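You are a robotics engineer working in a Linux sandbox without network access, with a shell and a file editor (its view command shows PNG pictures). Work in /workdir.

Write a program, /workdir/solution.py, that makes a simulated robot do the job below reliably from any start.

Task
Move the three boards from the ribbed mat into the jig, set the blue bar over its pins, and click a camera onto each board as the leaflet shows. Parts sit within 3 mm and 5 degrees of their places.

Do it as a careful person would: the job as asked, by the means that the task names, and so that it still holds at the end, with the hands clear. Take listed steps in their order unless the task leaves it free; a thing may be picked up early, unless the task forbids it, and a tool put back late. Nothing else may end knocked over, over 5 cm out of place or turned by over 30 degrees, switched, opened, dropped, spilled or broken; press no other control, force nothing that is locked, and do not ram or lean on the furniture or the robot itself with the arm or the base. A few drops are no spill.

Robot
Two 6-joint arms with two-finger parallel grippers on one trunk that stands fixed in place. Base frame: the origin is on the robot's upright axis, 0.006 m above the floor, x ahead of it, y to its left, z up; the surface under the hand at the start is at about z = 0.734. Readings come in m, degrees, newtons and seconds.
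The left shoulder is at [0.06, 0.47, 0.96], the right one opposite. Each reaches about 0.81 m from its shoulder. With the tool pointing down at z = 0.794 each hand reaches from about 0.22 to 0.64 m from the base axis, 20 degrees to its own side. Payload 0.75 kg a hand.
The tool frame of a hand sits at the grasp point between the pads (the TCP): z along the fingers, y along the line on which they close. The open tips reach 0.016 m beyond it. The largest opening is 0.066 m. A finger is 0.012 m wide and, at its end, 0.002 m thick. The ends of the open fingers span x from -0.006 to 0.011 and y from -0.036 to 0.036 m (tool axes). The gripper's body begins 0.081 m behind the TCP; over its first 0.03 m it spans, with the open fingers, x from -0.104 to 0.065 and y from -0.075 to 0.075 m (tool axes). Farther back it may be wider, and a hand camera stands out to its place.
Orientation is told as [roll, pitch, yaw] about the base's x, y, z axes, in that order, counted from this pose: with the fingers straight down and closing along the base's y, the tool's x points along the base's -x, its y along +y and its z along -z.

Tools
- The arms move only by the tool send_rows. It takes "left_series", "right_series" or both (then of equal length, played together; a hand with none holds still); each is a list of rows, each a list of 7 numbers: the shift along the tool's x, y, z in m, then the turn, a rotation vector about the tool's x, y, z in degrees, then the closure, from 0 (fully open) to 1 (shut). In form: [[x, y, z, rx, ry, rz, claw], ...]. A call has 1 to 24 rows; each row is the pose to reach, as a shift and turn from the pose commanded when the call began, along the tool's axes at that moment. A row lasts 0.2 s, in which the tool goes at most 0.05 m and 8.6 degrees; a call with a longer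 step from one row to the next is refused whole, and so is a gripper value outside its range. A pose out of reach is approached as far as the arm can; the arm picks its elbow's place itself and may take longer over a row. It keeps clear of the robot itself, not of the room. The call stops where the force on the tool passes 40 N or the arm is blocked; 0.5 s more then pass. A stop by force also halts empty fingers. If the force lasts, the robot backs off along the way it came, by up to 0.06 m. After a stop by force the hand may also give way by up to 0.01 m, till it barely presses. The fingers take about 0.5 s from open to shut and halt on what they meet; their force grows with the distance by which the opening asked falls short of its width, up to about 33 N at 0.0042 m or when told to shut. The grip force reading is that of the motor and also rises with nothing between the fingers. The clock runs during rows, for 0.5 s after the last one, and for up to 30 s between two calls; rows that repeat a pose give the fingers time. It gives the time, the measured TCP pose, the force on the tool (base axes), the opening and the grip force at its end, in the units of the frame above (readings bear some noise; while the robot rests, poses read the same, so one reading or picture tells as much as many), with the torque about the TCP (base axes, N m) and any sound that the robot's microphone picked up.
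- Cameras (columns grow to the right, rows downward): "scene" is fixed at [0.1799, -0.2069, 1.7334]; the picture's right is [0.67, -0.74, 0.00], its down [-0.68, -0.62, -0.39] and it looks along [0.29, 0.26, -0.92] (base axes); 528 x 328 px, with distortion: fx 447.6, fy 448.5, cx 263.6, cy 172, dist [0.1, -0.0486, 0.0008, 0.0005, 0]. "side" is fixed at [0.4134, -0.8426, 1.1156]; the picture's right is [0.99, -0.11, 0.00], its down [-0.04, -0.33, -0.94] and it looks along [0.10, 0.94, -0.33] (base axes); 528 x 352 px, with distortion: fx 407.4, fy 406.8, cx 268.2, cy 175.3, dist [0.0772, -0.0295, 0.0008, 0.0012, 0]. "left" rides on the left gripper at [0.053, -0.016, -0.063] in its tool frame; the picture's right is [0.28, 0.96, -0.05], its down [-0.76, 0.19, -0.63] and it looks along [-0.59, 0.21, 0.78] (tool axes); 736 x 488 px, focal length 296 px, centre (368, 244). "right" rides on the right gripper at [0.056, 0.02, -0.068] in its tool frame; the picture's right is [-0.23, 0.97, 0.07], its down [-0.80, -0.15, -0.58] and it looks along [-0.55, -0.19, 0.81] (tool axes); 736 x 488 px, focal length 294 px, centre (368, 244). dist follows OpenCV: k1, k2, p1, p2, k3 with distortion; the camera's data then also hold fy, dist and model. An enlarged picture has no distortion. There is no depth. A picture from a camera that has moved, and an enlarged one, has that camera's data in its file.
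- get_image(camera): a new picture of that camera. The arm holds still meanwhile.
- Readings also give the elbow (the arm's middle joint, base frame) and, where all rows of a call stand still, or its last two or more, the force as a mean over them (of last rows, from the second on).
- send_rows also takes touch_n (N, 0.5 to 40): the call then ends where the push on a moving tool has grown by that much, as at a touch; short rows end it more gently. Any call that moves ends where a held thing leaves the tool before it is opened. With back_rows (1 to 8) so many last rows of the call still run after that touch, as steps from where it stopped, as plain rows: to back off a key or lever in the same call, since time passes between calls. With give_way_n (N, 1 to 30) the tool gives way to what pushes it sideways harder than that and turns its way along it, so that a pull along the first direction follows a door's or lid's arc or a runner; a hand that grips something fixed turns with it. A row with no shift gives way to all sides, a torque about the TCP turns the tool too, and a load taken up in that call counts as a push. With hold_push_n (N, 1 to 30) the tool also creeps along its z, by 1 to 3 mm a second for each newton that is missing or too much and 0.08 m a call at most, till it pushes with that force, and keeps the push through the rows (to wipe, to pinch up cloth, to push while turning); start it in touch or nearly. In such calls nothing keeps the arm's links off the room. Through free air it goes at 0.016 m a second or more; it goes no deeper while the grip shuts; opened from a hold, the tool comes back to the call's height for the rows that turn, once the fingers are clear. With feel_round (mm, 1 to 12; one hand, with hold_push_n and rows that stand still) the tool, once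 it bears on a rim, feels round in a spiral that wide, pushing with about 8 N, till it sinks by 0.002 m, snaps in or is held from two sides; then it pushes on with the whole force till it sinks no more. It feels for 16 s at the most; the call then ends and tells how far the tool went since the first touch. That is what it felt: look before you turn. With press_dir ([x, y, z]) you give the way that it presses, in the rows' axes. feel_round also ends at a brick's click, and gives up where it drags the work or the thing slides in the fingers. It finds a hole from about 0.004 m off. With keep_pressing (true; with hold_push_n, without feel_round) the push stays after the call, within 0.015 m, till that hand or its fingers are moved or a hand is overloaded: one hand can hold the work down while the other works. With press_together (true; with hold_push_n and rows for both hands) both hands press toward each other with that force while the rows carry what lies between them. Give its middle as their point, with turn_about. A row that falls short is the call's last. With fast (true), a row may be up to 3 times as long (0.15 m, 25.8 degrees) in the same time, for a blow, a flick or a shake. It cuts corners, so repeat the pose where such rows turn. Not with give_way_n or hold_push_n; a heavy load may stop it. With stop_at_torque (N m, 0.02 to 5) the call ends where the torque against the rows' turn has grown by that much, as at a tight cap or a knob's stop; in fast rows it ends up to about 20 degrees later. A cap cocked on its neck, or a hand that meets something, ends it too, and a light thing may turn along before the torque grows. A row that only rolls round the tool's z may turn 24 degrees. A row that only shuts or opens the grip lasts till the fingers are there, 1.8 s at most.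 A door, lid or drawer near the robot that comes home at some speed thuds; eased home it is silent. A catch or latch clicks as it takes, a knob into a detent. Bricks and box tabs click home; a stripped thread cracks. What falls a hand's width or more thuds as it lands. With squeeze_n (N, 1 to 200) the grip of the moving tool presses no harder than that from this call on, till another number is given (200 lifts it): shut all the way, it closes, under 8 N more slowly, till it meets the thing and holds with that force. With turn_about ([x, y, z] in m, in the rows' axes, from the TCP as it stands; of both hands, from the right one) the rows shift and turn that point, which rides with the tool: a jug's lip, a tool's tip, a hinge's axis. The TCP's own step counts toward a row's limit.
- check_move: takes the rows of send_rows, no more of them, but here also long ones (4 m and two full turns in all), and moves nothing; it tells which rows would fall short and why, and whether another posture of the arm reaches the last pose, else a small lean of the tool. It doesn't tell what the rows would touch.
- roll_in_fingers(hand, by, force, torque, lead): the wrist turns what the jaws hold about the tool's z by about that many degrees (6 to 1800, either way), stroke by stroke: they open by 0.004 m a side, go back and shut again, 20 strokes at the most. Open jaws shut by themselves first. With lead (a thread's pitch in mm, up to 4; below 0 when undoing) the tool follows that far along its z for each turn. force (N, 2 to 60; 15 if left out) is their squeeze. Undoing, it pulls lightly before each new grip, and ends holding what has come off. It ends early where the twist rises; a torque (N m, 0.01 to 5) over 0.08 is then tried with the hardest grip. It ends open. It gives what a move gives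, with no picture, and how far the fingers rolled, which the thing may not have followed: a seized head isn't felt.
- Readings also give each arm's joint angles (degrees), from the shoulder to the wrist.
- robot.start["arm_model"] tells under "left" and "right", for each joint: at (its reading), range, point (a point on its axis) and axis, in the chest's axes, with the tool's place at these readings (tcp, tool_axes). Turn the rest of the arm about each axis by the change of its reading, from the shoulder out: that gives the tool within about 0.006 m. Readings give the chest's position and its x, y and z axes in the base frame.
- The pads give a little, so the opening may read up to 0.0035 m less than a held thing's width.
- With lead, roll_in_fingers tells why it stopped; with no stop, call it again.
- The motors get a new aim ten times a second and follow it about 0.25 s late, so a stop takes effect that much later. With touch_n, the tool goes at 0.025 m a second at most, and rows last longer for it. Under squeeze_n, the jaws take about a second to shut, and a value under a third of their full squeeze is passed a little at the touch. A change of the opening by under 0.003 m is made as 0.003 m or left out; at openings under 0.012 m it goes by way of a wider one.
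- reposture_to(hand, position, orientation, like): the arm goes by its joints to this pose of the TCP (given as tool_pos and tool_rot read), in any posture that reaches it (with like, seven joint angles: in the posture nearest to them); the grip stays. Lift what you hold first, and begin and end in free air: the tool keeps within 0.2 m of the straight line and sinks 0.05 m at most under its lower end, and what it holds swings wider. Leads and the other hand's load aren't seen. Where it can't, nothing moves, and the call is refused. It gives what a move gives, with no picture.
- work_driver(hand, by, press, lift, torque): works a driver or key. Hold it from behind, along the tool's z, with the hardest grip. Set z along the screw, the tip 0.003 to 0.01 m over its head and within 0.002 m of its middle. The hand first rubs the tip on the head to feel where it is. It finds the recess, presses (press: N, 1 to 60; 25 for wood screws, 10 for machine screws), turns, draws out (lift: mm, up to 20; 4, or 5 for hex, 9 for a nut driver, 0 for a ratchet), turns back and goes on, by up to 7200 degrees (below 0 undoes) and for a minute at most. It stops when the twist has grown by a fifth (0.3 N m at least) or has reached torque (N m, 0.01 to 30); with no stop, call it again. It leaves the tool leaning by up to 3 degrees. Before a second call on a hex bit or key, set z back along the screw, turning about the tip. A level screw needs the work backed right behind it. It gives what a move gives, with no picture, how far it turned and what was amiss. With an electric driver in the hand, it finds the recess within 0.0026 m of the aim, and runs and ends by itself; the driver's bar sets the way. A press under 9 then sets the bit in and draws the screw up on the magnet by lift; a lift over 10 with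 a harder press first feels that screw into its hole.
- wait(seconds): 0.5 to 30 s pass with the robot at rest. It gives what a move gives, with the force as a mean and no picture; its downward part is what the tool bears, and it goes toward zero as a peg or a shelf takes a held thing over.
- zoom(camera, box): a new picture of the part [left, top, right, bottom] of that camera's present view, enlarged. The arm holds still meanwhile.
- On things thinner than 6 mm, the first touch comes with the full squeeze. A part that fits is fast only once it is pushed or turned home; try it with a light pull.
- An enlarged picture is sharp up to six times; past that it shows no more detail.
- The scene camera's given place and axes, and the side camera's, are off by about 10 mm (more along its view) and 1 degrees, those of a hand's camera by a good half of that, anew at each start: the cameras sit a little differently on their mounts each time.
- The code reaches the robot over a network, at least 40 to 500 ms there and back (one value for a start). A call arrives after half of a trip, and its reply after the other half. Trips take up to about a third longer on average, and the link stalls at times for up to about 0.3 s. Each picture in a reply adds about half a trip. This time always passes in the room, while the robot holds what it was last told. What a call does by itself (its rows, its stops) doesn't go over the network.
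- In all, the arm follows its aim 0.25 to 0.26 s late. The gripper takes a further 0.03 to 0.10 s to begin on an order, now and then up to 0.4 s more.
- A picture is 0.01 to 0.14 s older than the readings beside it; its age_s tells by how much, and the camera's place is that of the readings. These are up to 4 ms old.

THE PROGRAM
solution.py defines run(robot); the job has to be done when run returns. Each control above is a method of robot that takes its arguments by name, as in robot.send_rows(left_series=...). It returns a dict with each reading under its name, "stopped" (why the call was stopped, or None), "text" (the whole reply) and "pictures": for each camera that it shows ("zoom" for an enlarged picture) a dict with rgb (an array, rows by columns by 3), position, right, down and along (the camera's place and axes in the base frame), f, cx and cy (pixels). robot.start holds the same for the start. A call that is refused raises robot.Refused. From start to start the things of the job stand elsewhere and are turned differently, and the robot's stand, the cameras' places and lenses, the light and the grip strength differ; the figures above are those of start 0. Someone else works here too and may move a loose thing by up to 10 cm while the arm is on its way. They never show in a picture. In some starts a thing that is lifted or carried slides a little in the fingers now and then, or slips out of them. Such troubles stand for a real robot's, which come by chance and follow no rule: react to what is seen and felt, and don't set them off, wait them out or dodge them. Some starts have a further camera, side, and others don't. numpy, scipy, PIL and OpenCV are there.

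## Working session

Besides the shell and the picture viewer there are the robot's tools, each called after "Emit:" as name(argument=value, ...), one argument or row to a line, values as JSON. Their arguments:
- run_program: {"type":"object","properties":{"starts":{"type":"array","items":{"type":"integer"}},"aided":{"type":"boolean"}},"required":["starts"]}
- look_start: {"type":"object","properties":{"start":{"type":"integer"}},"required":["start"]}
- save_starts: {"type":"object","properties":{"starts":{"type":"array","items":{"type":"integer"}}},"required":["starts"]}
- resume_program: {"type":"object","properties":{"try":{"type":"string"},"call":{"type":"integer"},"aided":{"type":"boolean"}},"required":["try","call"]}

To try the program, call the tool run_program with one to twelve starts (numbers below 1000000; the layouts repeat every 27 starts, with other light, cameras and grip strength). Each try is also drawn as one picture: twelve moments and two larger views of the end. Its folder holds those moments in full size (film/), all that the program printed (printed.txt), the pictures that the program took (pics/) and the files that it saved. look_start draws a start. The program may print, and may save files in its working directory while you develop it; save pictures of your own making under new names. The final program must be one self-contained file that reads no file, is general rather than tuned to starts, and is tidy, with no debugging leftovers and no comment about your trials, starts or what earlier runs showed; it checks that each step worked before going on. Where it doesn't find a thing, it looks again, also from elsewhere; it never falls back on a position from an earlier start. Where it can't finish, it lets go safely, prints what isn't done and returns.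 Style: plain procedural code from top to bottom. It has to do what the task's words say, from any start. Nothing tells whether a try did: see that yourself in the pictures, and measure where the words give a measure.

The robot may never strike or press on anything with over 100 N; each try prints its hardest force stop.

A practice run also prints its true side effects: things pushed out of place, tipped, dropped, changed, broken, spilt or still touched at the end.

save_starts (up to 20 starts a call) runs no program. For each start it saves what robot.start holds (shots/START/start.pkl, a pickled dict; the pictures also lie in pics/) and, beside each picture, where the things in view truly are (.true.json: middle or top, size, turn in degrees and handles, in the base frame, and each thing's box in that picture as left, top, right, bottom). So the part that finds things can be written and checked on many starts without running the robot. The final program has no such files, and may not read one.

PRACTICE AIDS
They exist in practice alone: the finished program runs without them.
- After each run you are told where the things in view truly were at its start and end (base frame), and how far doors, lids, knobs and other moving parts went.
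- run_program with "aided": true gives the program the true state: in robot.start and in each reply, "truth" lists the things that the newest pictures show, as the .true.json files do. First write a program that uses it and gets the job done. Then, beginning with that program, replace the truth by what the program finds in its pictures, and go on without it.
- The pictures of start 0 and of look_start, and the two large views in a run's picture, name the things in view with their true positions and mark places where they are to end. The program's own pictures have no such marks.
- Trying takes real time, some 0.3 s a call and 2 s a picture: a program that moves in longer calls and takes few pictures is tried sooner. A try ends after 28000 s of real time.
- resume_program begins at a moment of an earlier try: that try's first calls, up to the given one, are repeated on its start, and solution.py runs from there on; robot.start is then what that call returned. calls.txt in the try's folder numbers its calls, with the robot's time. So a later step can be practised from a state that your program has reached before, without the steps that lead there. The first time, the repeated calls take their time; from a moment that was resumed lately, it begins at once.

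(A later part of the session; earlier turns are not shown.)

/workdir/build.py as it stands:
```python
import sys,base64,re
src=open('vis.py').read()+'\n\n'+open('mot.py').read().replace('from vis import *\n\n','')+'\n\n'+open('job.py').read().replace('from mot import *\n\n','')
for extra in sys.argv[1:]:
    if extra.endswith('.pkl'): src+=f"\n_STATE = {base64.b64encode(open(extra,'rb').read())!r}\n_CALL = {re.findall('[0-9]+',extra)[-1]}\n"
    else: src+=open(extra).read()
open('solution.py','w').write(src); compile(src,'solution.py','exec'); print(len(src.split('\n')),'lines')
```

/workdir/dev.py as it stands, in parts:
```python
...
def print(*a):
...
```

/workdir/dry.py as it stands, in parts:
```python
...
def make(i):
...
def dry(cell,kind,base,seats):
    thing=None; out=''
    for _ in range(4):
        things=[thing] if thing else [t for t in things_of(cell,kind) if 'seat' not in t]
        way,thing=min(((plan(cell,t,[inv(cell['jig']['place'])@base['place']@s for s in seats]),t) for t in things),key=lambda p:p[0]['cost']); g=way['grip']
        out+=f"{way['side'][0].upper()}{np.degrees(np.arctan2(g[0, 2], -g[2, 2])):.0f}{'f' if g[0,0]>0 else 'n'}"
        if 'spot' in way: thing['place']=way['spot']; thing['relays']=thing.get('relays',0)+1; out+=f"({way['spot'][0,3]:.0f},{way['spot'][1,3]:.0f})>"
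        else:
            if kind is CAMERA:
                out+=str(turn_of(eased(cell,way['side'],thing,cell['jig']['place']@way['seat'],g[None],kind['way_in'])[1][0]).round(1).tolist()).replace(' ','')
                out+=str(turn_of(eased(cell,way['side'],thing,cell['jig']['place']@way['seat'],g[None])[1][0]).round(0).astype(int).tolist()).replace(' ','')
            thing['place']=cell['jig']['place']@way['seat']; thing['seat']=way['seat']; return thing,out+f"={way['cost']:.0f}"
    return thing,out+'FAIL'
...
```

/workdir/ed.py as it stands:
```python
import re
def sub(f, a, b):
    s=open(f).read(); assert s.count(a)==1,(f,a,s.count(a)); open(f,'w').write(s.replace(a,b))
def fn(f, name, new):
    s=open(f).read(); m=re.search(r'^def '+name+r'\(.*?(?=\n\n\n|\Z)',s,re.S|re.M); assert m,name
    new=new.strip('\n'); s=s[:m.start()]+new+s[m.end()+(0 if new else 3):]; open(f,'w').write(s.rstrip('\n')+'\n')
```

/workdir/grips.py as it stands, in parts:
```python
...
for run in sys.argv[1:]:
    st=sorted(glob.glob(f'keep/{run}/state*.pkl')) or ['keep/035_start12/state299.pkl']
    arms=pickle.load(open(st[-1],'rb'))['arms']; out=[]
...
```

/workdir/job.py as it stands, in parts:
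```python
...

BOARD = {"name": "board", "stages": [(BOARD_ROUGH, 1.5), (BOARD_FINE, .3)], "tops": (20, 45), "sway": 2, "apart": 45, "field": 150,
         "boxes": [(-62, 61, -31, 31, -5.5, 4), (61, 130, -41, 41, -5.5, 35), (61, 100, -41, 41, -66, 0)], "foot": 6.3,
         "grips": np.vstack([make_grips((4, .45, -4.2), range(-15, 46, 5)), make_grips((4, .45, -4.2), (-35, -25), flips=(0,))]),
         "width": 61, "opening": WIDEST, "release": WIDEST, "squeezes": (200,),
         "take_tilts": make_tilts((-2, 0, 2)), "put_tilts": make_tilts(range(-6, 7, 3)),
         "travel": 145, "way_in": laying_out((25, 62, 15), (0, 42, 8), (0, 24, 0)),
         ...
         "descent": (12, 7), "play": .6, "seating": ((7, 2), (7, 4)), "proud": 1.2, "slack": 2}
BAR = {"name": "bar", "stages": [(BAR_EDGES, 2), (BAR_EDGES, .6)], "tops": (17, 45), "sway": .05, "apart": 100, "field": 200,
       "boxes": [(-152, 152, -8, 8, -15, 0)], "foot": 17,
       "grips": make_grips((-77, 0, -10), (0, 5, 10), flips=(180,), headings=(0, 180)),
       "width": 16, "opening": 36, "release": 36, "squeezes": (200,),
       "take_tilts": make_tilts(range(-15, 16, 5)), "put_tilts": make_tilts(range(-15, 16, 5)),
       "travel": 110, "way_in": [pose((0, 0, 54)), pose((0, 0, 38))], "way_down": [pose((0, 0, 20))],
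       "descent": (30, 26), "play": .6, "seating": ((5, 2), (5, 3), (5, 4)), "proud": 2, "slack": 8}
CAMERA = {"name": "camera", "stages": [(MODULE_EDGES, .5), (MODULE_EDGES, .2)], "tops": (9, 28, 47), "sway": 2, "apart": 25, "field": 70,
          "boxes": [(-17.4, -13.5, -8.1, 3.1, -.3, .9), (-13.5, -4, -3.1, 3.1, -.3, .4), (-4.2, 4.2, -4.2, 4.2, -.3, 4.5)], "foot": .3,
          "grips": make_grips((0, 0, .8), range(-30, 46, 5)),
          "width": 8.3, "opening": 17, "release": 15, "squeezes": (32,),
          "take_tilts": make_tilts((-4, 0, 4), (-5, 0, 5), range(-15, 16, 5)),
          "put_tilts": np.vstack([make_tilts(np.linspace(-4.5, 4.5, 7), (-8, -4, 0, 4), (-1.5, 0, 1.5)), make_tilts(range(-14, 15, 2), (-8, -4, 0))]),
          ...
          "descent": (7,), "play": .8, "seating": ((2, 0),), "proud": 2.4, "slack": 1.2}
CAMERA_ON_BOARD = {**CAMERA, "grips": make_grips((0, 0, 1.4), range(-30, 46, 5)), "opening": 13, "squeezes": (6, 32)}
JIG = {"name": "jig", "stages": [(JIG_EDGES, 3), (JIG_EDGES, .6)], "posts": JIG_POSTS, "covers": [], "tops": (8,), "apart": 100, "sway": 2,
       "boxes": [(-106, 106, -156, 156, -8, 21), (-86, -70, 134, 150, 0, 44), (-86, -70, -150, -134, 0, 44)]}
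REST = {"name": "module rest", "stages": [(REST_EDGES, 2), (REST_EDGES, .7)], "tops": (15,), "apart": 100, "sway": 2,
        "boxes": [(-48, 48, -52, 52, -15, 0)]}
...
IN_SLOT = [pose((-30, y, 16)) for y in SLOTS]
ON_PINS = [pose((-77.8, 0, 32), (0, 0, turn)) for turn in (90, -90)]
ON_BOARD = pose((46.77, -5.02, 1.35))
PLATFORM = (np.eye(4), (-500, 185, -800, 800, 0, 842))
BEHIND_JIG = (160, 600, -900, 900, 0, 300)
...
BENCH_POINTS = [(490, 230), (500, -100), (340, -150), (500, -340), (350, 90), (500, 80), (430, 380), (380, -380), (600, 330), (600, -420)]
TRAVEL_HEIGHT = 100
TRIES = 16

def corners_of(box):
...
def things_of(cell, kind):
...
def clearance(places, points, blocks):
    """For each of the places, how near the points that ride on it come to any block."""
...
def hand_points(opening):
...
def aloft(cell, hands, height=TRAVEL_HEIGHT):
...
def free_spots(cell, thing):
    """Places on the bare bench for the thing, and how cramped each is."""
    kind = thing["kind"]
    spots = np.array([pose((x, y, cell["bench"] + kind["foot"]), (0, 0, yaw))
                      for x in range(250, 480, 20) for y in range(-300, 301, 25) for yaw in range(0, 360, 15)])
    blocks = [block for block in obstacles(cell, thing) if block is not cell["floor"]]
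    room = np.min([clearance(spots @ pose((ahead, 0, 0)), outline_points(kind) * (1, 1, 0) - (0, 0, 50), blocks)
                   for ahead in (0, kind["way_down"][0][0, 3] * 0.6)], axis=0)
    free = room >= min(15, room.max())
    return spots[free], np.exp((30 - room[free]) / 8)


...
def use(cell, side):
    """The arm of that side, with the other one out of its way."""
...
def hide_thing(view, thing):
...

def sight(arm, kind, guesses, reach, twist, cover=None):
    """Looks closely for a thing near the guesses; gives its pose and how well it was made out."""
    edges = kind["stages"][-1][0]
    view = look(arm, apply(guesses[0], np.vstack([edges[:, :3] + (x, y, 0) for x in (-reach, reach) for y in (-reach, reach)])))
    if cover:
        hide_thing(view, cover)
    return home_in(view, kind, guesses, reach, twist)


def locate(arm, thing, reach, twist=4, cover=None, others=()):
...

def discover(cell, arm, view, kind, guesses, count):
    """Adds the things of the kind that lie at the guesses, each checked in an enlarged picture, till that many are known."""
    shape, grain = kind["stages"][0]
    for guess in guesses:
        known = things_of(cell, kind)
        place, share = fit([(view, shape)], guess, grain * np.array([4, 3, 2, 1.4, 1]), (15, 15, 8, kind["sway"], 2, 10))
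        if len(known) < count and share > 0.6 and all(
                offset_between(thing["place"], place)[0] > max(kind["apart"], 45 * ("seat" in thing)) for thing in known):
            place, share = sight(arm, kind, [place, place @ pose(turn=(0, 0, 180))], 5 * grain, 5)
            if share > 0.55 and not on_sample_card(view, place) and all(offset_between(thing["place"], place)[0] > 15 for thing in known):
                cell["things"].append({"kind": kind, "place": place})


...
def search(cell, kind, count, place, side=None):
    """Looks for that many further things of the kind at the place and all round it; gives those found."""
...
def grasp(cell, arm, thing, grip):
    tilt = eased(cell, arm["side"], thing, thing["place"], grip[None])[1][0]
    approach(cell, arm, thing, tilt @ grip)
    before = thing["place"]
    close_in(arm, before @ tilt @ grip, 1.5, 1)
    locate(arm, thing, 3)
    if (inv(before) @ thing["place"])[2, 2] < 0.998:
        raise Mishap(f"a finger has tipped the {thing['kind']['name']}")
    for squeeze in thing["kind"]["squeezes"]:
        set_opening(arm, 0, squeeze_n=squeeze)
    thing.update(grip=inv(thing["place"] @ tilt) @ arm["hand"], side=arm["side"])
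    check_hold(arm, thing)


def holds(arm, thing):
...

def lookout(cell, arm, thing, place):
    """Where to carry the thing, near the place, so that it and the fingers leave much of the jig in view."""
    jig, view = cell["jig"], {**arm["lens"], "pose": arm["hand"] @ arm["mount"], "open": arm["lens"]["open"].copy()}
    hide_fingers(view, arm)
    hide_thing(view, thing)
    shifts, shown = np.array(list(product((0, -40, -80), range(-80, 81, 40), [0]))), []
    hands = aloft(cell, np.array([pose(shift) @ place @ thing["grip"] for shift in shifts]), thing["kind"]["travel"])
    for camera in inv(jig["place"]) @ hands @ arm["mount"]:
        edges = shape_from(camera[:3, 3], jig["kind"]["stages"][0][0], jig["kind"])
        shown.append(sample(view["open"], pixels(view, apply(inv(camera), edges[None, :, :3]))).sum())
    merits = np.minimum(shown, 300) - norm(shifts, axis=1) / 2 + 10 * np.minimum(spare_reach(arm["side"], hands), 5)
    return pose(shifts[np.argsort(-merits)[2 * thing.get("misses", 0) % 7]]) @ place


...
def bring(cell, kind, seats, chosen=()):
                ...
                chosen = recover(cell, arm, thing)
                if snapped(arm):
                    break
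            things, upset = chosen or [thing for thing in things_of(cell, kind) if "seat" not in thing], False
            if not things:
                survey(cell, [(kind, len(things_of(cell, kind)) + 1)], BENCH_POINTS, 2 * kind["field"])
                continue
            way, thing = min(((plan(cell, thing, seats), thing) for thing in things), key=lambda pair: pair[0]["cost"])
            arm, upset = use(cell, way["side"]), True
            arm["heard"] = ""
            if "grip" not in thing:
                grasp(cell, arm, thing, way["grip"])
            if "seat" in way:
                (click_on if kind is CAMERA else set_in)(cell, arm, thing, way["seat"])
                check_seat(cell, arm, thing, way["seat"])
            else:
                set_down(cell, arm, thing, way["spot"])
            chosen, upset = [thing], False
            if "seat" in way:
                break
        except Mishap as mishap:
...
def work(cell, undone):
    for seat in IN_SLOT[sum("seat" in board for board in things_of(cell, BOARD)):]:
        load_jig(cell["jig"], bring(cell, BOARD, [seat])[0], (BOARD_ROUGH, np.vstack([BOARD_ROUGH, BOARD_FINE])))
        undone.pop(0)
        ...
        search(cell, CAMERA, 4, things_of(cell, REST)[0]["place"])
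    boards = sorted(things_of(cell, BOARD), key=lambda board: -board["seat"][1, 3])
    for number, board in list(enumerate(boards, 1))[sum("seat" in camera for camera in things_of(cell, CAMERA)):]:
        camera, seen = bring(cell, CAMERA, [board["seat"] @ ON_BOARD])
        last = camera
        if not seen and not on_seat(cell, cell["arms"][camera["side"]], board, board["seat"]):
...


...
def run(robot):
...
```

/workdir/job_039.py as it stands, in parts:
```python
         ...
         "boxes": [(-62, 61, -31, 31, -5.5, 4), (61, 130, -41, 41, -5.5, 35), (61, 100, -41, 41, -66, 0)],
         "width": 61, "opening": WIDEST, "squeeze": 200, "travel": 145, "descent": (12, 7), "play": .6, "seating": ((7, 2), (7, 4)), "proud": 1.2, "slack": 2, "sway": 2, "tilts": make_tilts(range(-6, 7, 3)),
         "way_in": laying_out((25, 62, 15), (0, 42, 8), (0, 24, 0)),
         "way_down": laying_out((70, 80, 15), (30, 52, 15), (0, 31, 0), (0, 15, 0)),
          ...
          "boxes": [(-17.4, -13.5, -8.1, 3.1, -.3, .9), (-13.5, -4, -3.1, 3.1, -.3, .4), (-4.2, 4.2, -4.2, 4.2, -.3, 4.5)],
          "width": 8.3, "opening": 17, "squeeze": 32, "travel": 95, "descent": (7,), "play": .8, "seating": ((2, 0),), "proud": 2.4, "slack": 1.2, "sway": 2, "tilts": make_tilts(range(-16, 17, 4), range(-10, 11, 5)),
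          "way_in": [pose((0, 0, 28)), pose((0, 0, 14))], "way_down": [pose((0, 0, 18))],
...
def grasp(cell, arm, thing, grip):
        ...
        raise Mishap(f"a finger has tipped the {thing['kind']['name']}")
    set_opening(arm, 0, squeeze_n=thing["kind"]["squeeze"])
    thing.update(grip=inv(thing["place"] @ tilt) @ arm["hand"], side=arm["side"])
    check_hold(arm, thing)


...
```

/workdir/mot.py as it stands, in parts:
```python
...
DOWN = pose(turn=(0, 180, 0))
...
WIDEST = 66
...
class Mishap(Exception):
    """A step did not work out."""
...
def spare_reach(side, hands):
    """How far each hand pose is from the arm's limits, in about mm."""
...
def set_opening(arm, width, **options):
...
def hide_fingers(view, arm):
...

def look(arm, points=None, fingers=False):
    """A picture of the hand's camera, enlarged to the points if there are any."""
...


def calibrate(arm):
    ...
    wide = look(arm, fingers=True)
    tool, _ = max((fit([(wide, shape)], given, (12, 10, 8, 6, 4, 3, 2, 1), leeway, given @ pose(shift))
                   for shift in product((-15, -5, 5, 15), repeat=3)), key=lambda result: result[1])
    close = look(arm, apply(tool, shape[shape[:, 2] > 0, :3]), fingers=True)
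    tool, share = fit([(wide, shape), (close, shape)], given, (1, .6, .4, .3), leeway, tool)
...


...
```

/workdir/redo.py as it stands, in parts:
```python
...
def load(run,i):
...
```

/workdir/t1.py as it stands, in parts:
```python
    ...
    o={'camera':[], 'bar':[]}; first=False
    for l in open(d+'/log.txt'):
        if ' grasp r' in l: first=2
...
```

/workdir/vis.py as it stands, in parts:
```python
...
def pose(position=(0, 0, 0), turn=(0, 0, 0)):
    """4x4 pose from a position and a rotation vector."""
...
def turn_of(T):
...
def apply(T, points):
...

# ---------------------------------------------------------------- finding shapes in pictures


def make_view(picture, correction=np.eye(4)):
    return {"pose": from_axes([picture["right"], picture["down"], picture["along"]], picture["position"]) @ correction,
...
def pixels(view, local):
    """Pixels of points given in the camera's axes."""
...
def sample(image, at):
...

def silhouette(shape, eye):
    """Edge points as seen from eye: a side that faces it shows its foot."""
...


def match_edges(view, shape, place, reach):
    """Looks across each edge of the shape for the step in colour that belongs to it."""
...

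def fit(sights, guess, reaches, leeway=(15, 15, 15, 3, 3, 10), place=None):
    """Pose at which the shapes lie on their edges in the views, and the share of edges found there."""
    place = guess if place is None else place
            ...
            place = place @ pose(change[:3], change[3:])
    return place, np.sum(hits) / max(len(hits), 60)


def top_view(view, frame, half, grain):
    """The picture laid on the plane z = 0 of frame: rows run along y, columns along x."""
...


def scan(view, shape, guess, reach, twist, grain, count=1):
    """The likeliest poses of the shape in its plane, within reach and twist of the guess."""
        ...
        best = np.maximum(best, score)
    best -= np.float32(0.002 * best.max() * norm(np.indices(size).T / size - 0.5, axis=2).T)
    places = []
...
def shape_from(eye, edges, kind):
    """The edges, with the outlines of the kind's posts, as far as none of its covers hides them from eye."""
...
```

View /workdir/v/a.png

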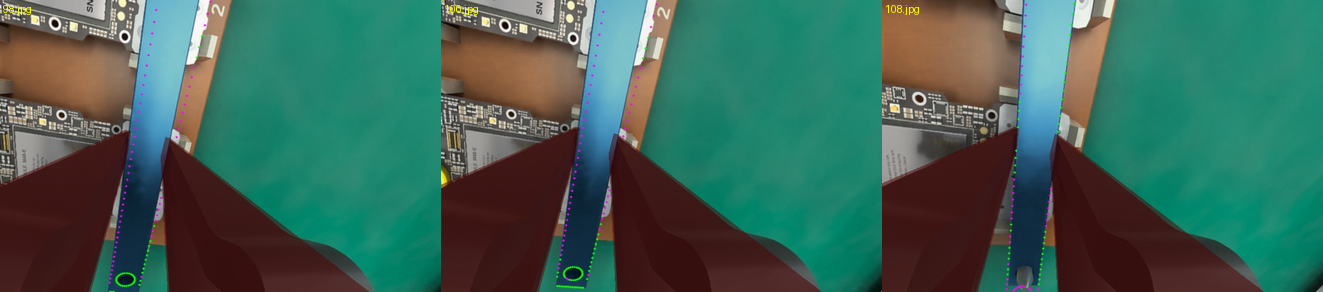

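```bash
cd /workdir && cat > e2.py <<'EOF'
from ed import *
fn('vis.py','home_in','''
def jog(view, kind, place, share):
    """A poor fit may rest on part of the edges only, so it is tried anew, turned and moved about those."""
    eye = apply(inv(place), view["pose"][:3, 3])
    stages = [(shape_from(eye, edges, kind), grain) for edges, grain in kind["stages"]]
    while 0.1 < share < 0.65:
        points, _, _, found = match_edges(view, stages[-1][0], place, 2 * stages[-1][1])
        pivot, results = points[found].sum(0) / max(found.sum(), 1), []
        for sign, (shift, *turn) in product((1, -1), np.diag([0.05, 2 * kind["sway"], 4, 4])):
            trial = start = place @ pose(pivot + sign * shift * (eye - pivot), sign * np.array(turn)) @ pose(-pivot)
            for shape, grain in stages:
                trial, merit = fit([(view, shape)], start, grain * NARROWING, (15, 15, 10, kind["sway"], 3, 5), trial)
            results.append((trial, merit))
        if best_of(results)[1] < share + 0.025:
            break
        place, share = best_of(results)
    return place, share


def home_in(view, kind, guesses, reach, twist):
    """Scans and fits ever finer shapes round one guess after another; gives the best pose and its share of edges found."""
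    along, across = np.ones(2) * reach
    stages = [stage for stage in kind["stages"][:-1] if along > 2.5 * stage[1]] + kind["stages"][-1:]
    leeway = (along, across, min(along / 3, 10), kind["sway"], 2, twist)
    results = []
    for guess in guesses:
        place, near = guess, (reach, twist)
        for stage, (edges, grain) in enumerate(stages):
            shape = shape_from(apply(inv(place), view["pose"][:3, 3]), edges, kind)
            place = scan(view, shape, place, *near, grain)[0]
            prior = prior if stage else place
            place, share = fit([(view, shape)], prior, grain * NARROWING, leeway, place)
            near = (2 * grain, 2)
        results.append(jog(view, kind, place, share))
        if best_of(results)[1] > 0.85 - 0.05 * len(results):
            break
    return best_of(results)
''')
sub('vis.py','''def top_view(''','''def best_of(results):
    return max(results, key=lambda result: result[1])


def top_view(''')
sub('vis.py','''# ---------------------------------------------------------------- finding shapes in pictures
''','''# ---------------------------------------------------------------- finding shapes in pictures

NARROWING = np.array([3, 2, 1.4, 1, 1])
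''')
sub('mot.py','''    tool, _ = max((fit([(wide, shape)], given, (12, 10, 8, 6, 4, 3, 2, 1), leeway, given @ pose(shift))
                   for shift in product((-15, -5, 5, 15), repeat=3)), key=lambda result: result[1])
''','''    tool, _ = best_of(fit([(wide, shape)], given, (12, 10, 8, 6, 4, 3, 2, 1), leeway, given @ pose(shift))
                      for shift in product((-15, -5, 5, 15), repeat=3))
''')
sub('mot.py','''def look(arm''','''def blank_view(arm):
    """The part of its view that the fingers leave to the hand's camera, without a picture."""
    view = {**arm["lens"], "pose": arm["hand"] @ arm["mount"], "open": arm["lens"]["open"].copy()}
    hide_fingers(view, arm)
    return view


def count_shown(view, place, edges):
    return sample(view["open"], pixels(view, apply(inv(view["pose"]) @ place, edges[None, :, :3]))).sum()


def look(arm''')
f='job.py'
fn(f,'sight','''
def sight(arm, kind, guesses, reach, twist, cover=None):
    """Looks closely for a thing near the guesses; gives its pose and how well it was made out."""
    edges = kind["stages"][-1][0]
    view = look(arm, apply(guesses[0], np.vstack([edges[:, :3] + np.max(reach) * corner for corner in corners_of((-1, 1, -1, 1, 0))])))
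    if cover:
        hide_thing(view, cover)
    return home_in(view, kind, guesses, reach, twist)
''')
fn(f,'locate','''
def locate(arm, thing, reach, twist=4, cover=None, guesses=()):
    """Brings the thing's place up to date; the wider the reach, the more its height and tilt are in doubt too."""
    doubts = [pose((0, 0, height), (roll, pitch, 0)) for least, height, roll, pitch in DOUBTS if np.max(reach) >= least]
    place, share = sight(arm, thing["kind"], guesses or thing["place"] @ doubts, reach, twist, cover)
    if share < 0.4:
        raise Mishap(f"the {thing['kind']['name']} was not seen where it was expected")
    thing["place"] = place
''')
sub(f,'TRAVEL_HEIGHT = 100\n','DOUBTS = [(0, 0, 0, 0), (12, -10, 0, 0), (12, 10, 0, 0), (30, 0, 5, 0), (30, 0, -5, 0), (30, 0, 0, 5), (30, 0, 0, -5)]\nTRAVEL_HEIGHT = 100\n')
fn(f,'check_hold','''
def squared(grip):
    """The grip once the fingers have centred the thing and turned it square to themselves."""
    held = inv(grip)
    return inv(pose(held[:3, 3] * (1, 0, 1), np.degrees(np.cross(held[:3, 1], (0, np.sign(held[1, 1]), 0)))) @ pose(turn=turn_of(held)))


def check_hold(arm, thing):
    """Measures how the thing has slid or turned between the fingers, unless they hide it."""
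    if not holds(arm, thing):
        raise Mishap(f"the {thing['kind']['name']} is not in the fingers")
    guesses = [arm["hand"] @ pose(turn=(0, turn, 0)) @ inv(squared(thing["grip"])) for turn in (0, 7, -7, 14, -14, 21, -21)]
    thing["place"] = guesses[0]
    if count_shown(blank_view(arm), guesses[0], thing["kind"]["stages"][-1][0]) >= 45:
        locate(arm, thing, (5, 1.2), 2, guesses=guesses)
    thing["grip"] = inv(thing["place"]) @ arm["hand"]
''')
sub(f,'thing.update(grip=inv(thing["place"] @ tilt) @ arm["hand"], side=arm["side"])','thing.update(grip=inv(thing["place"]) @ arm["hand"], side=arm["side"])')
fn(f,'lookout','''
def lookout(cell, arm, thing, place):
    """Where to carry the thing, near the place, so that it and the fingers leave much of the jig in view."""
    jig, view = cell["jig"], blank_view(arm)
    hide_thing(view, thing)
    shifts, shown = np.array(list(product((0, -40, -80), range(-80, 81, 40), [0]))), []
    hands = aloft(cell, np.array([pose(shift) @ place @ thing["grip"] for shift in shifts]), thing["kind"]["travel"])
    for camera in hands @ arm["mount"]:
        edges = shape_from(apply(inv(jig["place"]), camera[:3, 3]), jig["kind"]["stages"][0][0], jig["kind"])
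        shown.append(count_shown({**view, "pose": camera}, jig["place"], edges))
    merits = np.minimum(shown, 300) - norm(shifts, axis=1) / 2 + 10 * np.minimum(spare_reach(arm["side"], hands), 5)
    return pose(shifts[np.argsort(-merits)[2 * thing.get("misses", 0) % 7]]) @ place
''')
EOF
cp vis.py vis_052.py; python e2.py && cat > reg.py <<'EOF'
"""regression: redo all saved looks; print those that change"""
from redo import *
import re,time
n=0; t=time.process_time()
for d in sorted(sum((glob.glob(f'keep/{p}*') for p in sys.argv[2].split(',')),[]))[int(sys.argv[1])::2]:
    for l in open(d+'/log.txt'):
        m=re.search(r'#(\d+) c\d+ (\w+) (\w+) r',l)
        if not m or not re.search(sys.argv[3],l): continue
        v,kind,guess,reach,twist,place,share=load(d[5:],int(m[1])); g0=guess[0]
        if m[3]=='check_hold' and np.ndim(reach)==0:
            best=None
            for a in pickle.load(open(glob.glob(d+'/state*.pkl')[0],'rb'))['arms'].values():
                hand=v['pose']@inv(a['mount']); e=norm(hand@pose(turn=(0,7,0))@inv(hand)@guess[0]-guess[1])
                if best is None or e<best[0]: best=e,hand
            hand=best[1]; guess=[hand@pose(turn=(0,k,0))@inv(squared(inv(g0)@hand)) for k in (0,7,-7,14,-14,21,-21)]; reach,twist=(5,1.2),2
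            if count_shown(v,guess[0],kind['stages'][-1][0])<45: continue
        elif m[3] not in('discover','check_hold'): guess=guess[0]@np.array([pose((0,0,h),(r,p,0)) for least,h,r,p in DOUBTS if reach>=least])
        p,q=home_in(v,kind,guess,reach,twist); e=inv(place)@p; n+=1
        if max(q,share)>.4 and (abs(q-share)>.08 or norm(e[:2,3])>1.5 or norm(turn_of(e))>3): print(d[5:].replace('start',''),m[1],m[2],m[3],f'{share:.2f}>{q:.2f}',e[:3,3],turn_of(e),flush=True)
print(n,'looks',round(time.process_time()-t))
EOF
(python reg.py 0 039,052 "check_hold|q0\.[0-6]" & python reg.py 1 039,052 "check_hold|q0\.[0-6]"; wait) 2>&1 | sed 's/  */ /g; s/\[ /[/g; s/ \]/]/g'
```

```text
039_1 9 board discover 0.64>0.89 [-3.2 -2.1 5.9] [1.3 1.7 0.6]
039_1 43 jig bring_over 0.41>0.76 [0.2 3.1 2.6] [-2.9 -2.8 -0.]
039_0 73 board discover 0.37>0.91 [4.8 1. -12.9] [0.8 -8.9 -0.2]
039_1 45 jig bring_over 0.46>0.74 [1.5 1.5 1.3] [-0.2 -1.1 1.2]
039_15 87 bar check_hold 0.49>0.75 [-10. -1.4 3.7] [-0.6 -2.5 -0.4]
039_1 176 jig bring_over 0.37>0.70 [0.3 3.6 1.8] [-2.9 -2.3 -0.8]
039_15 89 bar check_hold 0.68>0.71 [7.5 -0.6 2.2] [-0.7 3.4 1.]
039_15 91 bar on_seat 0.64>0.66 [26.4 -0.1 0.3] [0. -1.8 -0.3]
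039_1 178 jig bring_over 0.60>0.85 [-0.9 0.5 -2.2] [-1.8 -0.7 0.4]
039_4 23 jig set_in 0.50>0.59 [0.4 -0. 0.1] [0.3 -0.3 0.9]
039_4 37 jig bring_over 0.27>0.72 [-11.6 2.8 -5.9] [-0.6 1.8 4.9]
039_4 39 jig bring_over 0.27>0.70 [-11.7 3.2 -5.7] [-0.9 1.6 5.]
039_4 47 jig bring_over 0.18>0.72 [-11.9 1.1 -7.2] [-0.1 2.2 4.8]
039_4 49 jig bring_over 0.23>0.70 [-11.9 2.6 -6.6] [-0.2 1.7 5.]
039_4 51 jig bring_over 0.23>0.72 [-11.7 2.1 -7.3] [-0.2 1.5 4.9]
039_4 63 jig bring_over 0.51>0.71 [-0.6 0.9 1.8] [0.7 -0.3 0.2]
039_4 85 jig bring_over 0.32>0.71 [0.5 1.8 3.7] [8.3 -3.2 -1.5]
039_4 87 jig bring_over 0.33>0.73 [0.4 2. 3.4] [8.3 -3.4 -1.5]
039_4 89 jig bring_over 0.31>0.72 [0.4 1.7 4.4] [9.6 -2.3 -1.4]
039_4 97 jig bring_over 0.32>0.73 [0.5 1.7 4.1] [8.1 -3.4 -1.4]
039_4 99 jig bring_over 0.32>0.73 [0.5 1.9 4.8] [9. -3.3 -1.3]
039_4 101 jig bring_over 0.31>0.73 [0.6 2.1 4.9] [8.8 -3.9 -1.3]
039_4 109 jig bring_over 0.34>0.73 [-0.2 2. 2.2] [10.2 -1. -1.7]
039_4 111 jig bring_over 0.33>0.74 [0.5 1.6 3.8] [8.1 -3. -1.4]
039_4 113 jig bring_over 0.33>0.73 [0.4 2. 3.4] [8.3 -3.4 -1.5]
039_7 91 bar check_hold 0.90>0.99 [8.7 0.6 2.6] [0.2 4.2 -1.1]
039_7 99 bar check_hold 0.73>0.90 [0.3 1.5 6.2] [0.4 4.3 -1.1]
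039_7 101 bar check_hold 0.91>0.89 [8.8 -0. 0.] [0.3 0. -0.]
039_7 105 bar check_hold 0.93>0.92 [5.9 0. 0.1] [0.3 0.1 -0.]
052_30 35 jig bring_over 0.54>0.64 [0.1 0.2 0.1] [-0.1 -0.2 0.2]
052_29 101 bar check_hold 0.71>0.73 [-14.2 0.2 -1.2] [0.3 2.2 0.3]
052_29 103 bar check_hold 0.72>0.73 [-2.4 -0.3 2.7] [0.3 -2. -0.2]
052_30 102 bar check_hold 0.80>0.80 [-3.6 -0.1 0.1] [0.4 -0.3 -0.1]
052_30 104 bar check_hold 0.82>0.82 [3. -0.1 0.1] [0.4 -0.3 -0.1]
052_30 106 bar check_hold 0.80>0.82 [4.8 -0.1 0.2] [0.4 -0.3 -0.1]
052_30 108 bar check_hold 0.80>0.80 [3. -0.1 0.2] [0.4 -0.3 -0.1]
052_30 110 bar check_hold 0.80>0.80 [3. -0.1 0.2] [0.4 -0.4 -0.1]
052_35 89 bar check_hold 0.57>0.96 [2.7 2.3 -1.9] [-0.2 0. -1.3]
052_31 4 board discover 0.38>0.83 [11.4 -7.5 -13.6] [3.1 -3.1 2.4]
052_42 98 bar check_hold 0.41>0.67 [5.5 3.3 14.] [-0. -3.7 1.1]
052_40 85 bar check_hold 0.74>0.90 [-0.3 0.8 -3.1] [0. 1.2 0.3]
052_42 100 bar check_hold 0.47>0.67 [-1.4 3.2 -4.9] [-0.1 1.5 1.4]
052_42 102 bar check_hold 0.51>0.68 [-1.9 3.4 -5.2] [-0.2 1.4 1.5]
052_42 104 bar check_hold 0.70>0.74 [-2.6 0.3 -4.6] [-0.2 1. 0.3]
052_42 108 bar check_hold 0.46>0.68 [-5.1 0.6 3.5] [-0.2 -2. 0.4]
052_42 112 bar discover 0.50>0.85 [-14.1 -5.8 12.3] [0. -0.8 -0.5]
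052_42 122 bar discover 0.45>0.65 [8.8 5.7 12.1] [-0. -1.2 0.4]
052_42 129 bar check_hold 0.65>0.64 [-5.6 0.3 -2.5] [0.1 5.1 0.3]
052_51 41 board discover 0.42>0.90 [-1.7 0.6 3.3] [-3.5 0.6 -1.4]
052_42 142 bar check_hold 0.55>0.64 [-18. -0.1 -0.8] [0. 0.7 -0.1]
052_42 147 camera approach 0.37>0.46 [-1.5 -15. -9.3] [-1.5 5.7 -9.9]
052_51 59 board discover 0.47>0.91 [-1.8 0.7 3.4] [-3.5 1.3 -1.8]
052_51 115 board discover 0.26>0.81 [-26. 24.1 29.3] [-4. 6.1 -2.4]
052_51 222 jig bring_over 0.21>0.67 [4.4 9.9 -22.9] [6.7 -3.2 2.3]
052_51 234 jig on_seat 0.47>0.52 [5.9 -0.8 3.2] [-0.9 -1.8 -0.5]
052_51 251 board on_seat 0.40>0.75 [1.9 0.6 5.7] [-0.8 -0.6 1.]
052_51 271 camera on_seat 0.49>1.00 [2.9 -1.3 14.8] [0.5 -12. 0.2]
052_42 237 camera check_hold 0.82>0.73 [-0. 0.2 0.1] [3.3 0.1 -0.3]
052_42 239 camera check_hold 0.76>0.79 [-0. 0.2 -0.] [3.1 0.4 1.2]
052_42 241 camera check_hold 0.71>0.86 [0.4 -0.3 -0.2] [-4.8 -4.9 -2.7]
052_42 243 camera check_hold 0.81>0.79 [-0. 0.2 -0.] [2.9 0.3 1.3]
052_42 245 camera check_hold 0.74>0.79 [0.3 -0.1 -0.2] [-1.2 -2.9 -1.2]
052_51 276 board approach 0.28>0.84 [-0.8 -3.3 -2.3] [-1.4 0.1 3.]
052_51 279 board approach 0.28>0.84 [-0. -3.8 0.9] [-0.5 -0.2 3.1]
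052_51 282 board approach 0.26>0.84 [-0.1 -3.7 0.7] [-0.9 0. 3.2]
052_51 285 board approach 0.27>0.84 [-0.1 -3.8 0.8] [-0.9 -0.3 3.1]
052_51 288 board approach 0.27>0.84 [-1.1 -3.5 -1.9] [-1. -0.9 3.4]
052_51 291 board approach 0.27>0.84 [-1.1 -3.5 -2.] [-0.4 -1. 3.4]
052_51 294 board approach 0.28>0.84 [-0. -3.8 1.] [-0.6 -0.6 3.1]
052_51 297 board approach 0.27>0.83 [-0.8 -3.3 -2.3] [-0.9 -0.2 3.1]
052_51 315 board approach 0.36>0.73 [-0.5 4.5 -1.5] [2.2 0.3 -1.6]
052_51 317 board approach 0.54>0.74 [-1. 0.1 -2.2] [0.7 -0. -0.4]
052_51 318 board approach 0.34>0.76 [0. 4.6 -0.1] [1.5 0.4 -1.]
716 looks 199
052_42 269 jig bring_over 0.56>0.57 [-0.3 1.6 -1.5] [0.3 0.1 0.]
052_53 95 bar check_hold 0.48>0.73 [-7.1 3.3 13.6] [0.8 -7.6 1.9]
550 looks 221
```

```bash
cd /workdir
python mont.py v/a.png 4 0.45 keep/039_start15/ov/{87,91}.jpg keep/039_start7/ov/{91,101}.jpg keep/052_start29/ov/101.jpg keep/052_start30/ov/102.jpg keep/052_start42/ov/142.jpg keep/052_start53/ov/95.jpg
```

```text
(no output)
```

View /workdir/v/a.png

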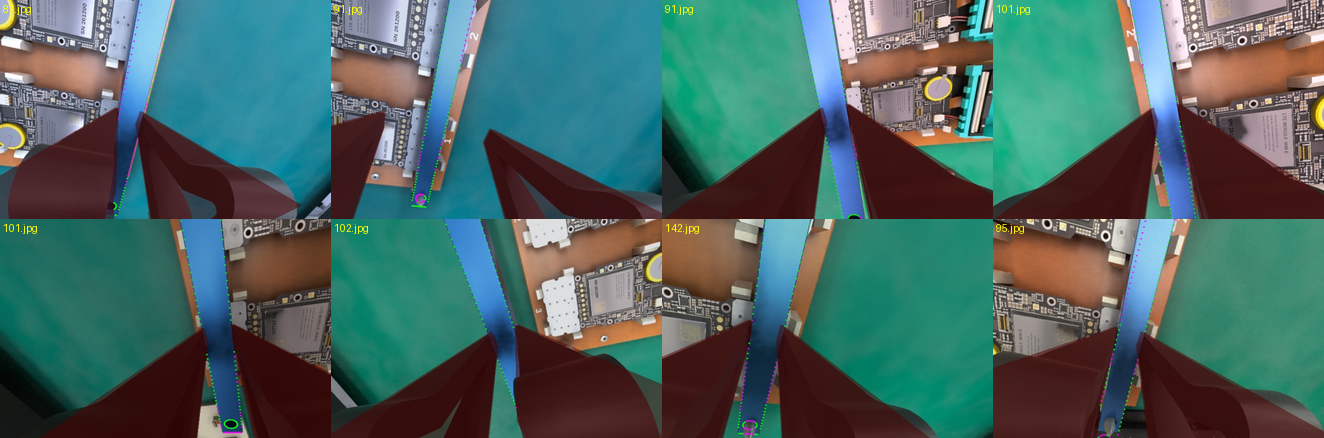

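```bash
cd /workdir && cat > e3.py <<'EOF'
from ed import *
fn('mot.py','count_shown','')
v='vis.py'
sub(v,'def silhouette(','''def count_shown(view, place, edges):
    return sample(view["open"], pixels(view, apply(inv(view["pose"]) @ place, edges[None, :, :3]))).sum()


def silhouette(''')
sub(v,'place=None):\n    """Pose at which the shapes lie on their edges in the views, and the share of edges found there."""',
 'place=None, least=60):\n    """Pose at which the shapes lie on their edges in the views, and the share found of those in sight, or of the least expected."""')
sub(v,'max(len(hits), 60)','max(len(hits), least, 60)')
sub(v,'place=None, least=60','place=None, least=0')
sub(v,'0.002 * best.max()','0.06 * best.max()')
sub(v,'''kind["stages"]]
    while 0.1''','''kind["stages"]]
    least = count_shown(view, place, stages[-1][0])
    while 0.1''')
sub(v,'kind["sway"], 3, 5), trial)','kind["sway"], 3, 5), trial, least)')
sub(v,'''            place, share = fit([(view, shape)], prior, grain * NARROWING, leeway, place)
''','''            least = count_shown(view, guesses[0], shape) if along <= 5 else 0
            place, share = fit([(view, shape)], prior, grain * NARROWING, leeway, place, least)
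''')
f='job.py'
sub(f,'"sway": 2, "apart": 45, "field": 150,','"sway": 2, "proof": .6, "apart": 45, "field": 150,')
sub(f,'"sway": .05, "apart": 100,','"sway": .05, "proof": .62, "apart": 100,')
sub(f,'"sway": 2, "apart": 25,','"sway": 2, "proof": .68, "apart": 25,')
sub(f,'"tops": (8,), "apart": 100, "sway": 2,','"tops": (8,), "sway": 2, "proof": .6, "apart": 100,')
sub(f,'"tops": (15,), "apart": 100, "sway": 2,','"tops": (15,), "sway": 2, "proof": .82, "apart": 100,')
sub(f,'if share > 0.55 and not on_sample','if share > kind["proof"] and not on_sample')
sub(f,'    if share < 0.4:\n','    if share < thing["kind"]["proof"] - 0.2:\n')
sub(f,'"squeezes": (200,),\n         "take','"squeeze": 200,\n         "take')
sub(f,'"squeezes": (200,),\n       "take','"squeeze": 200,\n       "take')
sub(f,'"squeezes": (32,),','"squeeze": 32,')
sub(f,', "opening": 13, "squeezes": (6, 32)}',', "opening": 13}')
sub(f,'''    for squeeze in thing["kind"]["squeezes"]:
        set_opening(arm, 0, squeeze_n=squeeze)
''','''    set_opening(arm, 0, squeeze_n=thing["kind"]["squeeze"])
''')
sub(f,'(-500, 185, -800, 800, 0, 842)','(-500, 205, -800, 800, 0, 845)')
sub(f,'''    return spots[free], np.exp((30 - room[free]) / 8)''','''    elbow_room = clearance(spots[free] @ DOWN, hand_points(WIDEST), [PLATFORM])
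    return spots[free], np.exp((30 - room[free]) / 8) + 4 * np.exp(-elbow_room / 35)''')
EOF
python e3.py; (python reg.py 0 039,052 "check_hold|bar" & python reg.py 1 039,052 "check_hold|bar"; wait) 2>&1 | sed 's/  */ /g; s/\[ /[/g; s/ \]/]/g; s/check_hold//'
```

```text
039_7 91 bar  0.90>0.99 [8.2 0.6 2.5] [0.3 4. -1.]
039_7 99 bar  0.73>0.82 [0.4 1.5 6.3] [0.4 4.4 -1.1]
039_7 101 bar  0.91>0.89 [5.8 0. 0.1] [0.3 0.1 -0.]
039_7 105 bar  0.93>0.92 [5.9 0. 0.1] [0.3 0.1 -0.]
039_15 87 bar  0.49>0.69 [-3. -2. 6.4] [-0.6 1.5 0.5]
039_15 89 bar  0.68>0.71 [7.5 -0.6 2.2] [-0.7 3.4 1.]
052_30 4 bar discover 0.89>0.90 [5.3 -0.2 0.9] [-0. 1.4 0.2]
052_35 89 bar  0.57>0.96 [2.8 2.4 -2.] [-0.2 0. -1.3]
052_42 90 bar  0.83>0.88 [-1.6 0.2 2.2] [-0.1 -1.5 0.1]
052_42 98 bar  0.41>0.66 [2. 3.7 -5.8] [-0.2 3.2 1.4]
052_42 100 bar  0.47>0.67 [-1.4 3.2 -4.9] [-0.1 1.5 1.4]
052_42 102 bar  0.51>0.68 [-1.9 3.4 -5.2] [-0.2 1.4 1.5]
052_42 104 bar  0.70>0.74 [-2.6 0.3 -4.6] [-0.2 1. 0.3]
052_42 108 bar  0.46>0.68 [-4.1 0.6 3.4] [0.2 -1.6 0.4]
052_42 112 bar discover 0.50>0.85 [-14.1 -5.8 12.3] [0. -0.8 -0.5]
052_29 95 bar  0.81>0.77 [3.1 0.4 -3.1] [0.2 2.2 0.3]
052_29 101 bar  0.71>0.73 [-14.2 0.2 -1.2] [0.3 2.2 0.3]
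052_29 103 bar  0.72>0.72 [-2.4 -0.3 2.7] [0.3 -2. -0.2]
052_42 122 bar discover 0.45>0.65 [8.8 5.7 12.1] [-0. -1.2 0.4]
052_40 5 bar discover 1.00>1.00 [4. 0.1 -0.1] [-0. 0. 0.]
052_42 130 bar  0.61>0.78 [-21. 0.1 0.8] [0. -0.6 0.]
052_40 85 bar  0.74>0.88 [-1. 0.6 -1.8] [-0. 0.4 0.2]
052_42 237 camera  0.82>0.73 [-0. 0.2 0.1] [3.3 0.1 -0.3]
052_42 239 camera  0.76>0.79 [-0. 0.2 -0.] [3.1 0.4 1.2]
052_42 241 camera  0.71>0.86 [0.4 -0.3 -0.2] [-4.8 -4.9 -2.7]
052_42 243 camera  0.81>0.77 [-0. 0.2 -0.] [2.9 0.3 1.3]
052_42 245 camera  0.74>0.79 [0.3 -0.1 -0.2] [-1.2 -2.9 -1.2]
052_53 95 bar  0.48>0.66 [-18.9 3.3 13.6] [0.7 -12.9 3.3]
451 looks 62
505 looks 64
```

```bash
cd /workdir && cat > e3.py <<'EOF'
from ed import *
sub('vis.py','''            break
    return best_of(results)''','''            break
    return max(results, key=lambda result: result[1] - 0.03 * norm((result[0] - guesses[0])[:3, 3]) / along)''')
f='job.py'
sub(f,'''    boards = sorted(things_of(cell, BOARD), key=lambda board: -board["seat"][1, 3])
''','''    boards = sorted(things_of(cell, BOARD), key=lambda board: -board["seat"][1, 3])
    for board in boards:
        board["kind"] = {**BOARD, "covers": [(inv(board["seat"]) @ things_of(cell, BAR)[0]["seat"], BAR["boxes"][0])]}
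''')
sub(f,'''            arm, upset = use(cell, way["side"]), True
''','''            arm, upset = use(cell, way["side"]), True
''')
sub(f,'''            arm["heard"] = ""
''','''            arm["heard"] = ""
            if way["cost"] > 1e5:
                raise Mishap(f"the {kind['name']} is out of reach")
''')
EOF
python e3.py; python - <<'EOF'
import cProfile,pstats,sys
sys.argv=['x']
from dry import *
cell=make(4); jig=cell['things'][0]
def go():
    bs=[dry(cell,BOARD,jig,[s]) for s in IN_SLOT]; print([b[1] for b in bs]); dry(cell,BAR,jig,ON_PINS); print(dry(cell,CAMERA,bs[0][0],[ON_BOARD])[1])
cProfile.run('go()','/tmp/p'); pstats.Stats('/tmp/p').sort_stats('cumtime').print_stats(9)
EOF
```

```text
['L10f=1', 'L35f=6', 'L25f(310,-125)>R15f=2']
R15f(390,-25)>L25f[0.0,0.0,0.0][0,0,0]=1
Mon Jan  4 12:27:47 2027    /tmp/p

         6491715 function calls (6491642 primitive calls) in 50.650 seconds

   Ordered by: cumulative time
   List reduced from 169 to 9 due to restriction <9>

   ncalls  tottime  percall  cumtime  percall filename:lineno(function)
        1    0.000    0.000   50.649   50.649 {built-in method builtins.exec}
        1    0.000    0.000   50.649   50.649 <string>:1(<module>)
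        1    0.000    0.000   50.649   50.649 <stdin>:5(go)
        5    0.000    0.000   50.649   10.130 /workdir/dry.py:23(dry)
     72/7    0.001    0.000   50.217    7.174 {built-in method builtins.min}
       20    0.001    0.000   50.217    2.511 /workdir/dry.py:27(<genexpr>)
       13    0.021    0.002   50.216    3.863 /workdir/job.py:157(plan)
     2331    0.214    0.000   46.084    0.020 /workdir/job.py:117(strain)
     3903   27.607    0.007   45.546    0.012 /workdir/job.py:83(clearance)
```

```bash
cd /workdir && sed -i 's/^            if kind is CAMERA:/            if 0:/' dry.py && export OMP_NUM_THREADS=1 OPENBLAS_NUM_THREADS=1; (timeout 570 python dry.py "(9,11,16,17,18,19,22,23,25)" & timeout 570 python dry.py "(24,2,3,26,0,1,5,20,21)"; wait) 2>&1 | sort -n
```

```text
0 L15f(330,100)>R35f=10 L10f(330,100)>R25f=3 L15f(330,100)>R20f=4 |R10f=1| R45f=11 R45f=6 R15f=3
1 L25f=4 L10f(310,25)>R35f=6 L10f(310,25)>R15f=2 |R-10n=1| R5f(390,-75)>L35f=5 R45f=9 R30f=3
2 L5n(290,-50)>R20f=4 L-5f(290,0)>R5f=2 L-15n(290,50)>R-10n=2 |R10f=1| R35f=4 R20f=2 R15f=2
3 L20f=4 L25f(290,-125)>R35f=12 L-10n(410,50)>R20f=4 |R10f=1| R15f(410,-75)>L35f=4 R45f=17 R30f=2
5 L10f=2 L30f=7 L15f(310,-50)>R15f=1 |R-10n=1| R15f(370,-50)>L25f=1 R45f=9 R15f=3
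9 L-0f(350,25)>R20f=3 L-0f(350,-25)>R-5n=1 L-0f(350,-25)>R-5n=1 |R-0f=3| R30f=3 R20f=2 R30f=3
11 L20f=2 L10f(330,50)>R15f=2 L15f(330,50)>R10f=2 |R-5n=3| R15f(370,-50)>L30f=2 R25f=1 R20f=1
16 L20f=3 L10f(330,25)>R15f=2 L-5f(350,50)>R15f=2 |R-10n=1| R15f(370,0)>L35f=4 R15f=4 R5f=4
17 L-5f(370,300)>L25f=4 L-25n(330,100)>R20f=2 L-5f(330,100)>R20f=2 |R10f=1| R15f(370,-25)>L40f=5 R25f=2 R20f=1
18 L-15n(390,-75)>R25f=4 L0n(310,25)>R5f=2 L0n(310,25)>R-5n=1 |R10f=1| R30f=5 R15f=2 R10f=3
19 L20f=3 L5f(330,125)>R30f=4 L-0f(310,100)>R15f=3 |R-5n=2| R15f(370,0)>L35f=4 R30f=2 R20f=2
20 L15f=1 L-15n(390,-50)>R25f=4 L5f(330,125)>R25f=10 |R-10n=0| R-10n(390,-50)>L30f=2 R35f=5 R20f=2
21 L-25n(310,-100)>R15f=2 L5f(330,-25)>R-5n=1 L5f(330,-25)>R-10n=1 |R-10n=1| R25f=2 R15f=1 R15f=1
22 L10f(330,50)>R15f=3 L15f(330,50)>R15f=2 L15f(330,50)>R10f=2 |R-10n=1| R25f=2 R20f=1 R20f=2
23 L-5f(330,50)>R15f=2 L-15n(330,50)>R15f=2 L-15n(330,50)>R15f=2 |R-10n=1| R20f=1 R20f=1 R15f=1
24 L15f(310,125)>R35f=13 L-15n(310,100)>R20f=3 L15f(310,75)>R15f=2 |R-10n=1| R45f=17 R30f=2 R20f=1
25 L-5f(350,-50)>R10f=2 L-0f(330,-25)>R-10n=1 L-0f(330,-25)>R-10n=1 |R-5n=1| R20f=2 R20f=2 R15f=3
26 L20f=3 L5f(310,-25)>R40f=12 L15f(310,-75)>R20f=2 |L10f=2| R-15n(390,-75)>L35f=3 R45f=21 R25f=5
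```

```bash
cd /workdir && python build.py dev.py
```

```text
1362 lines
```

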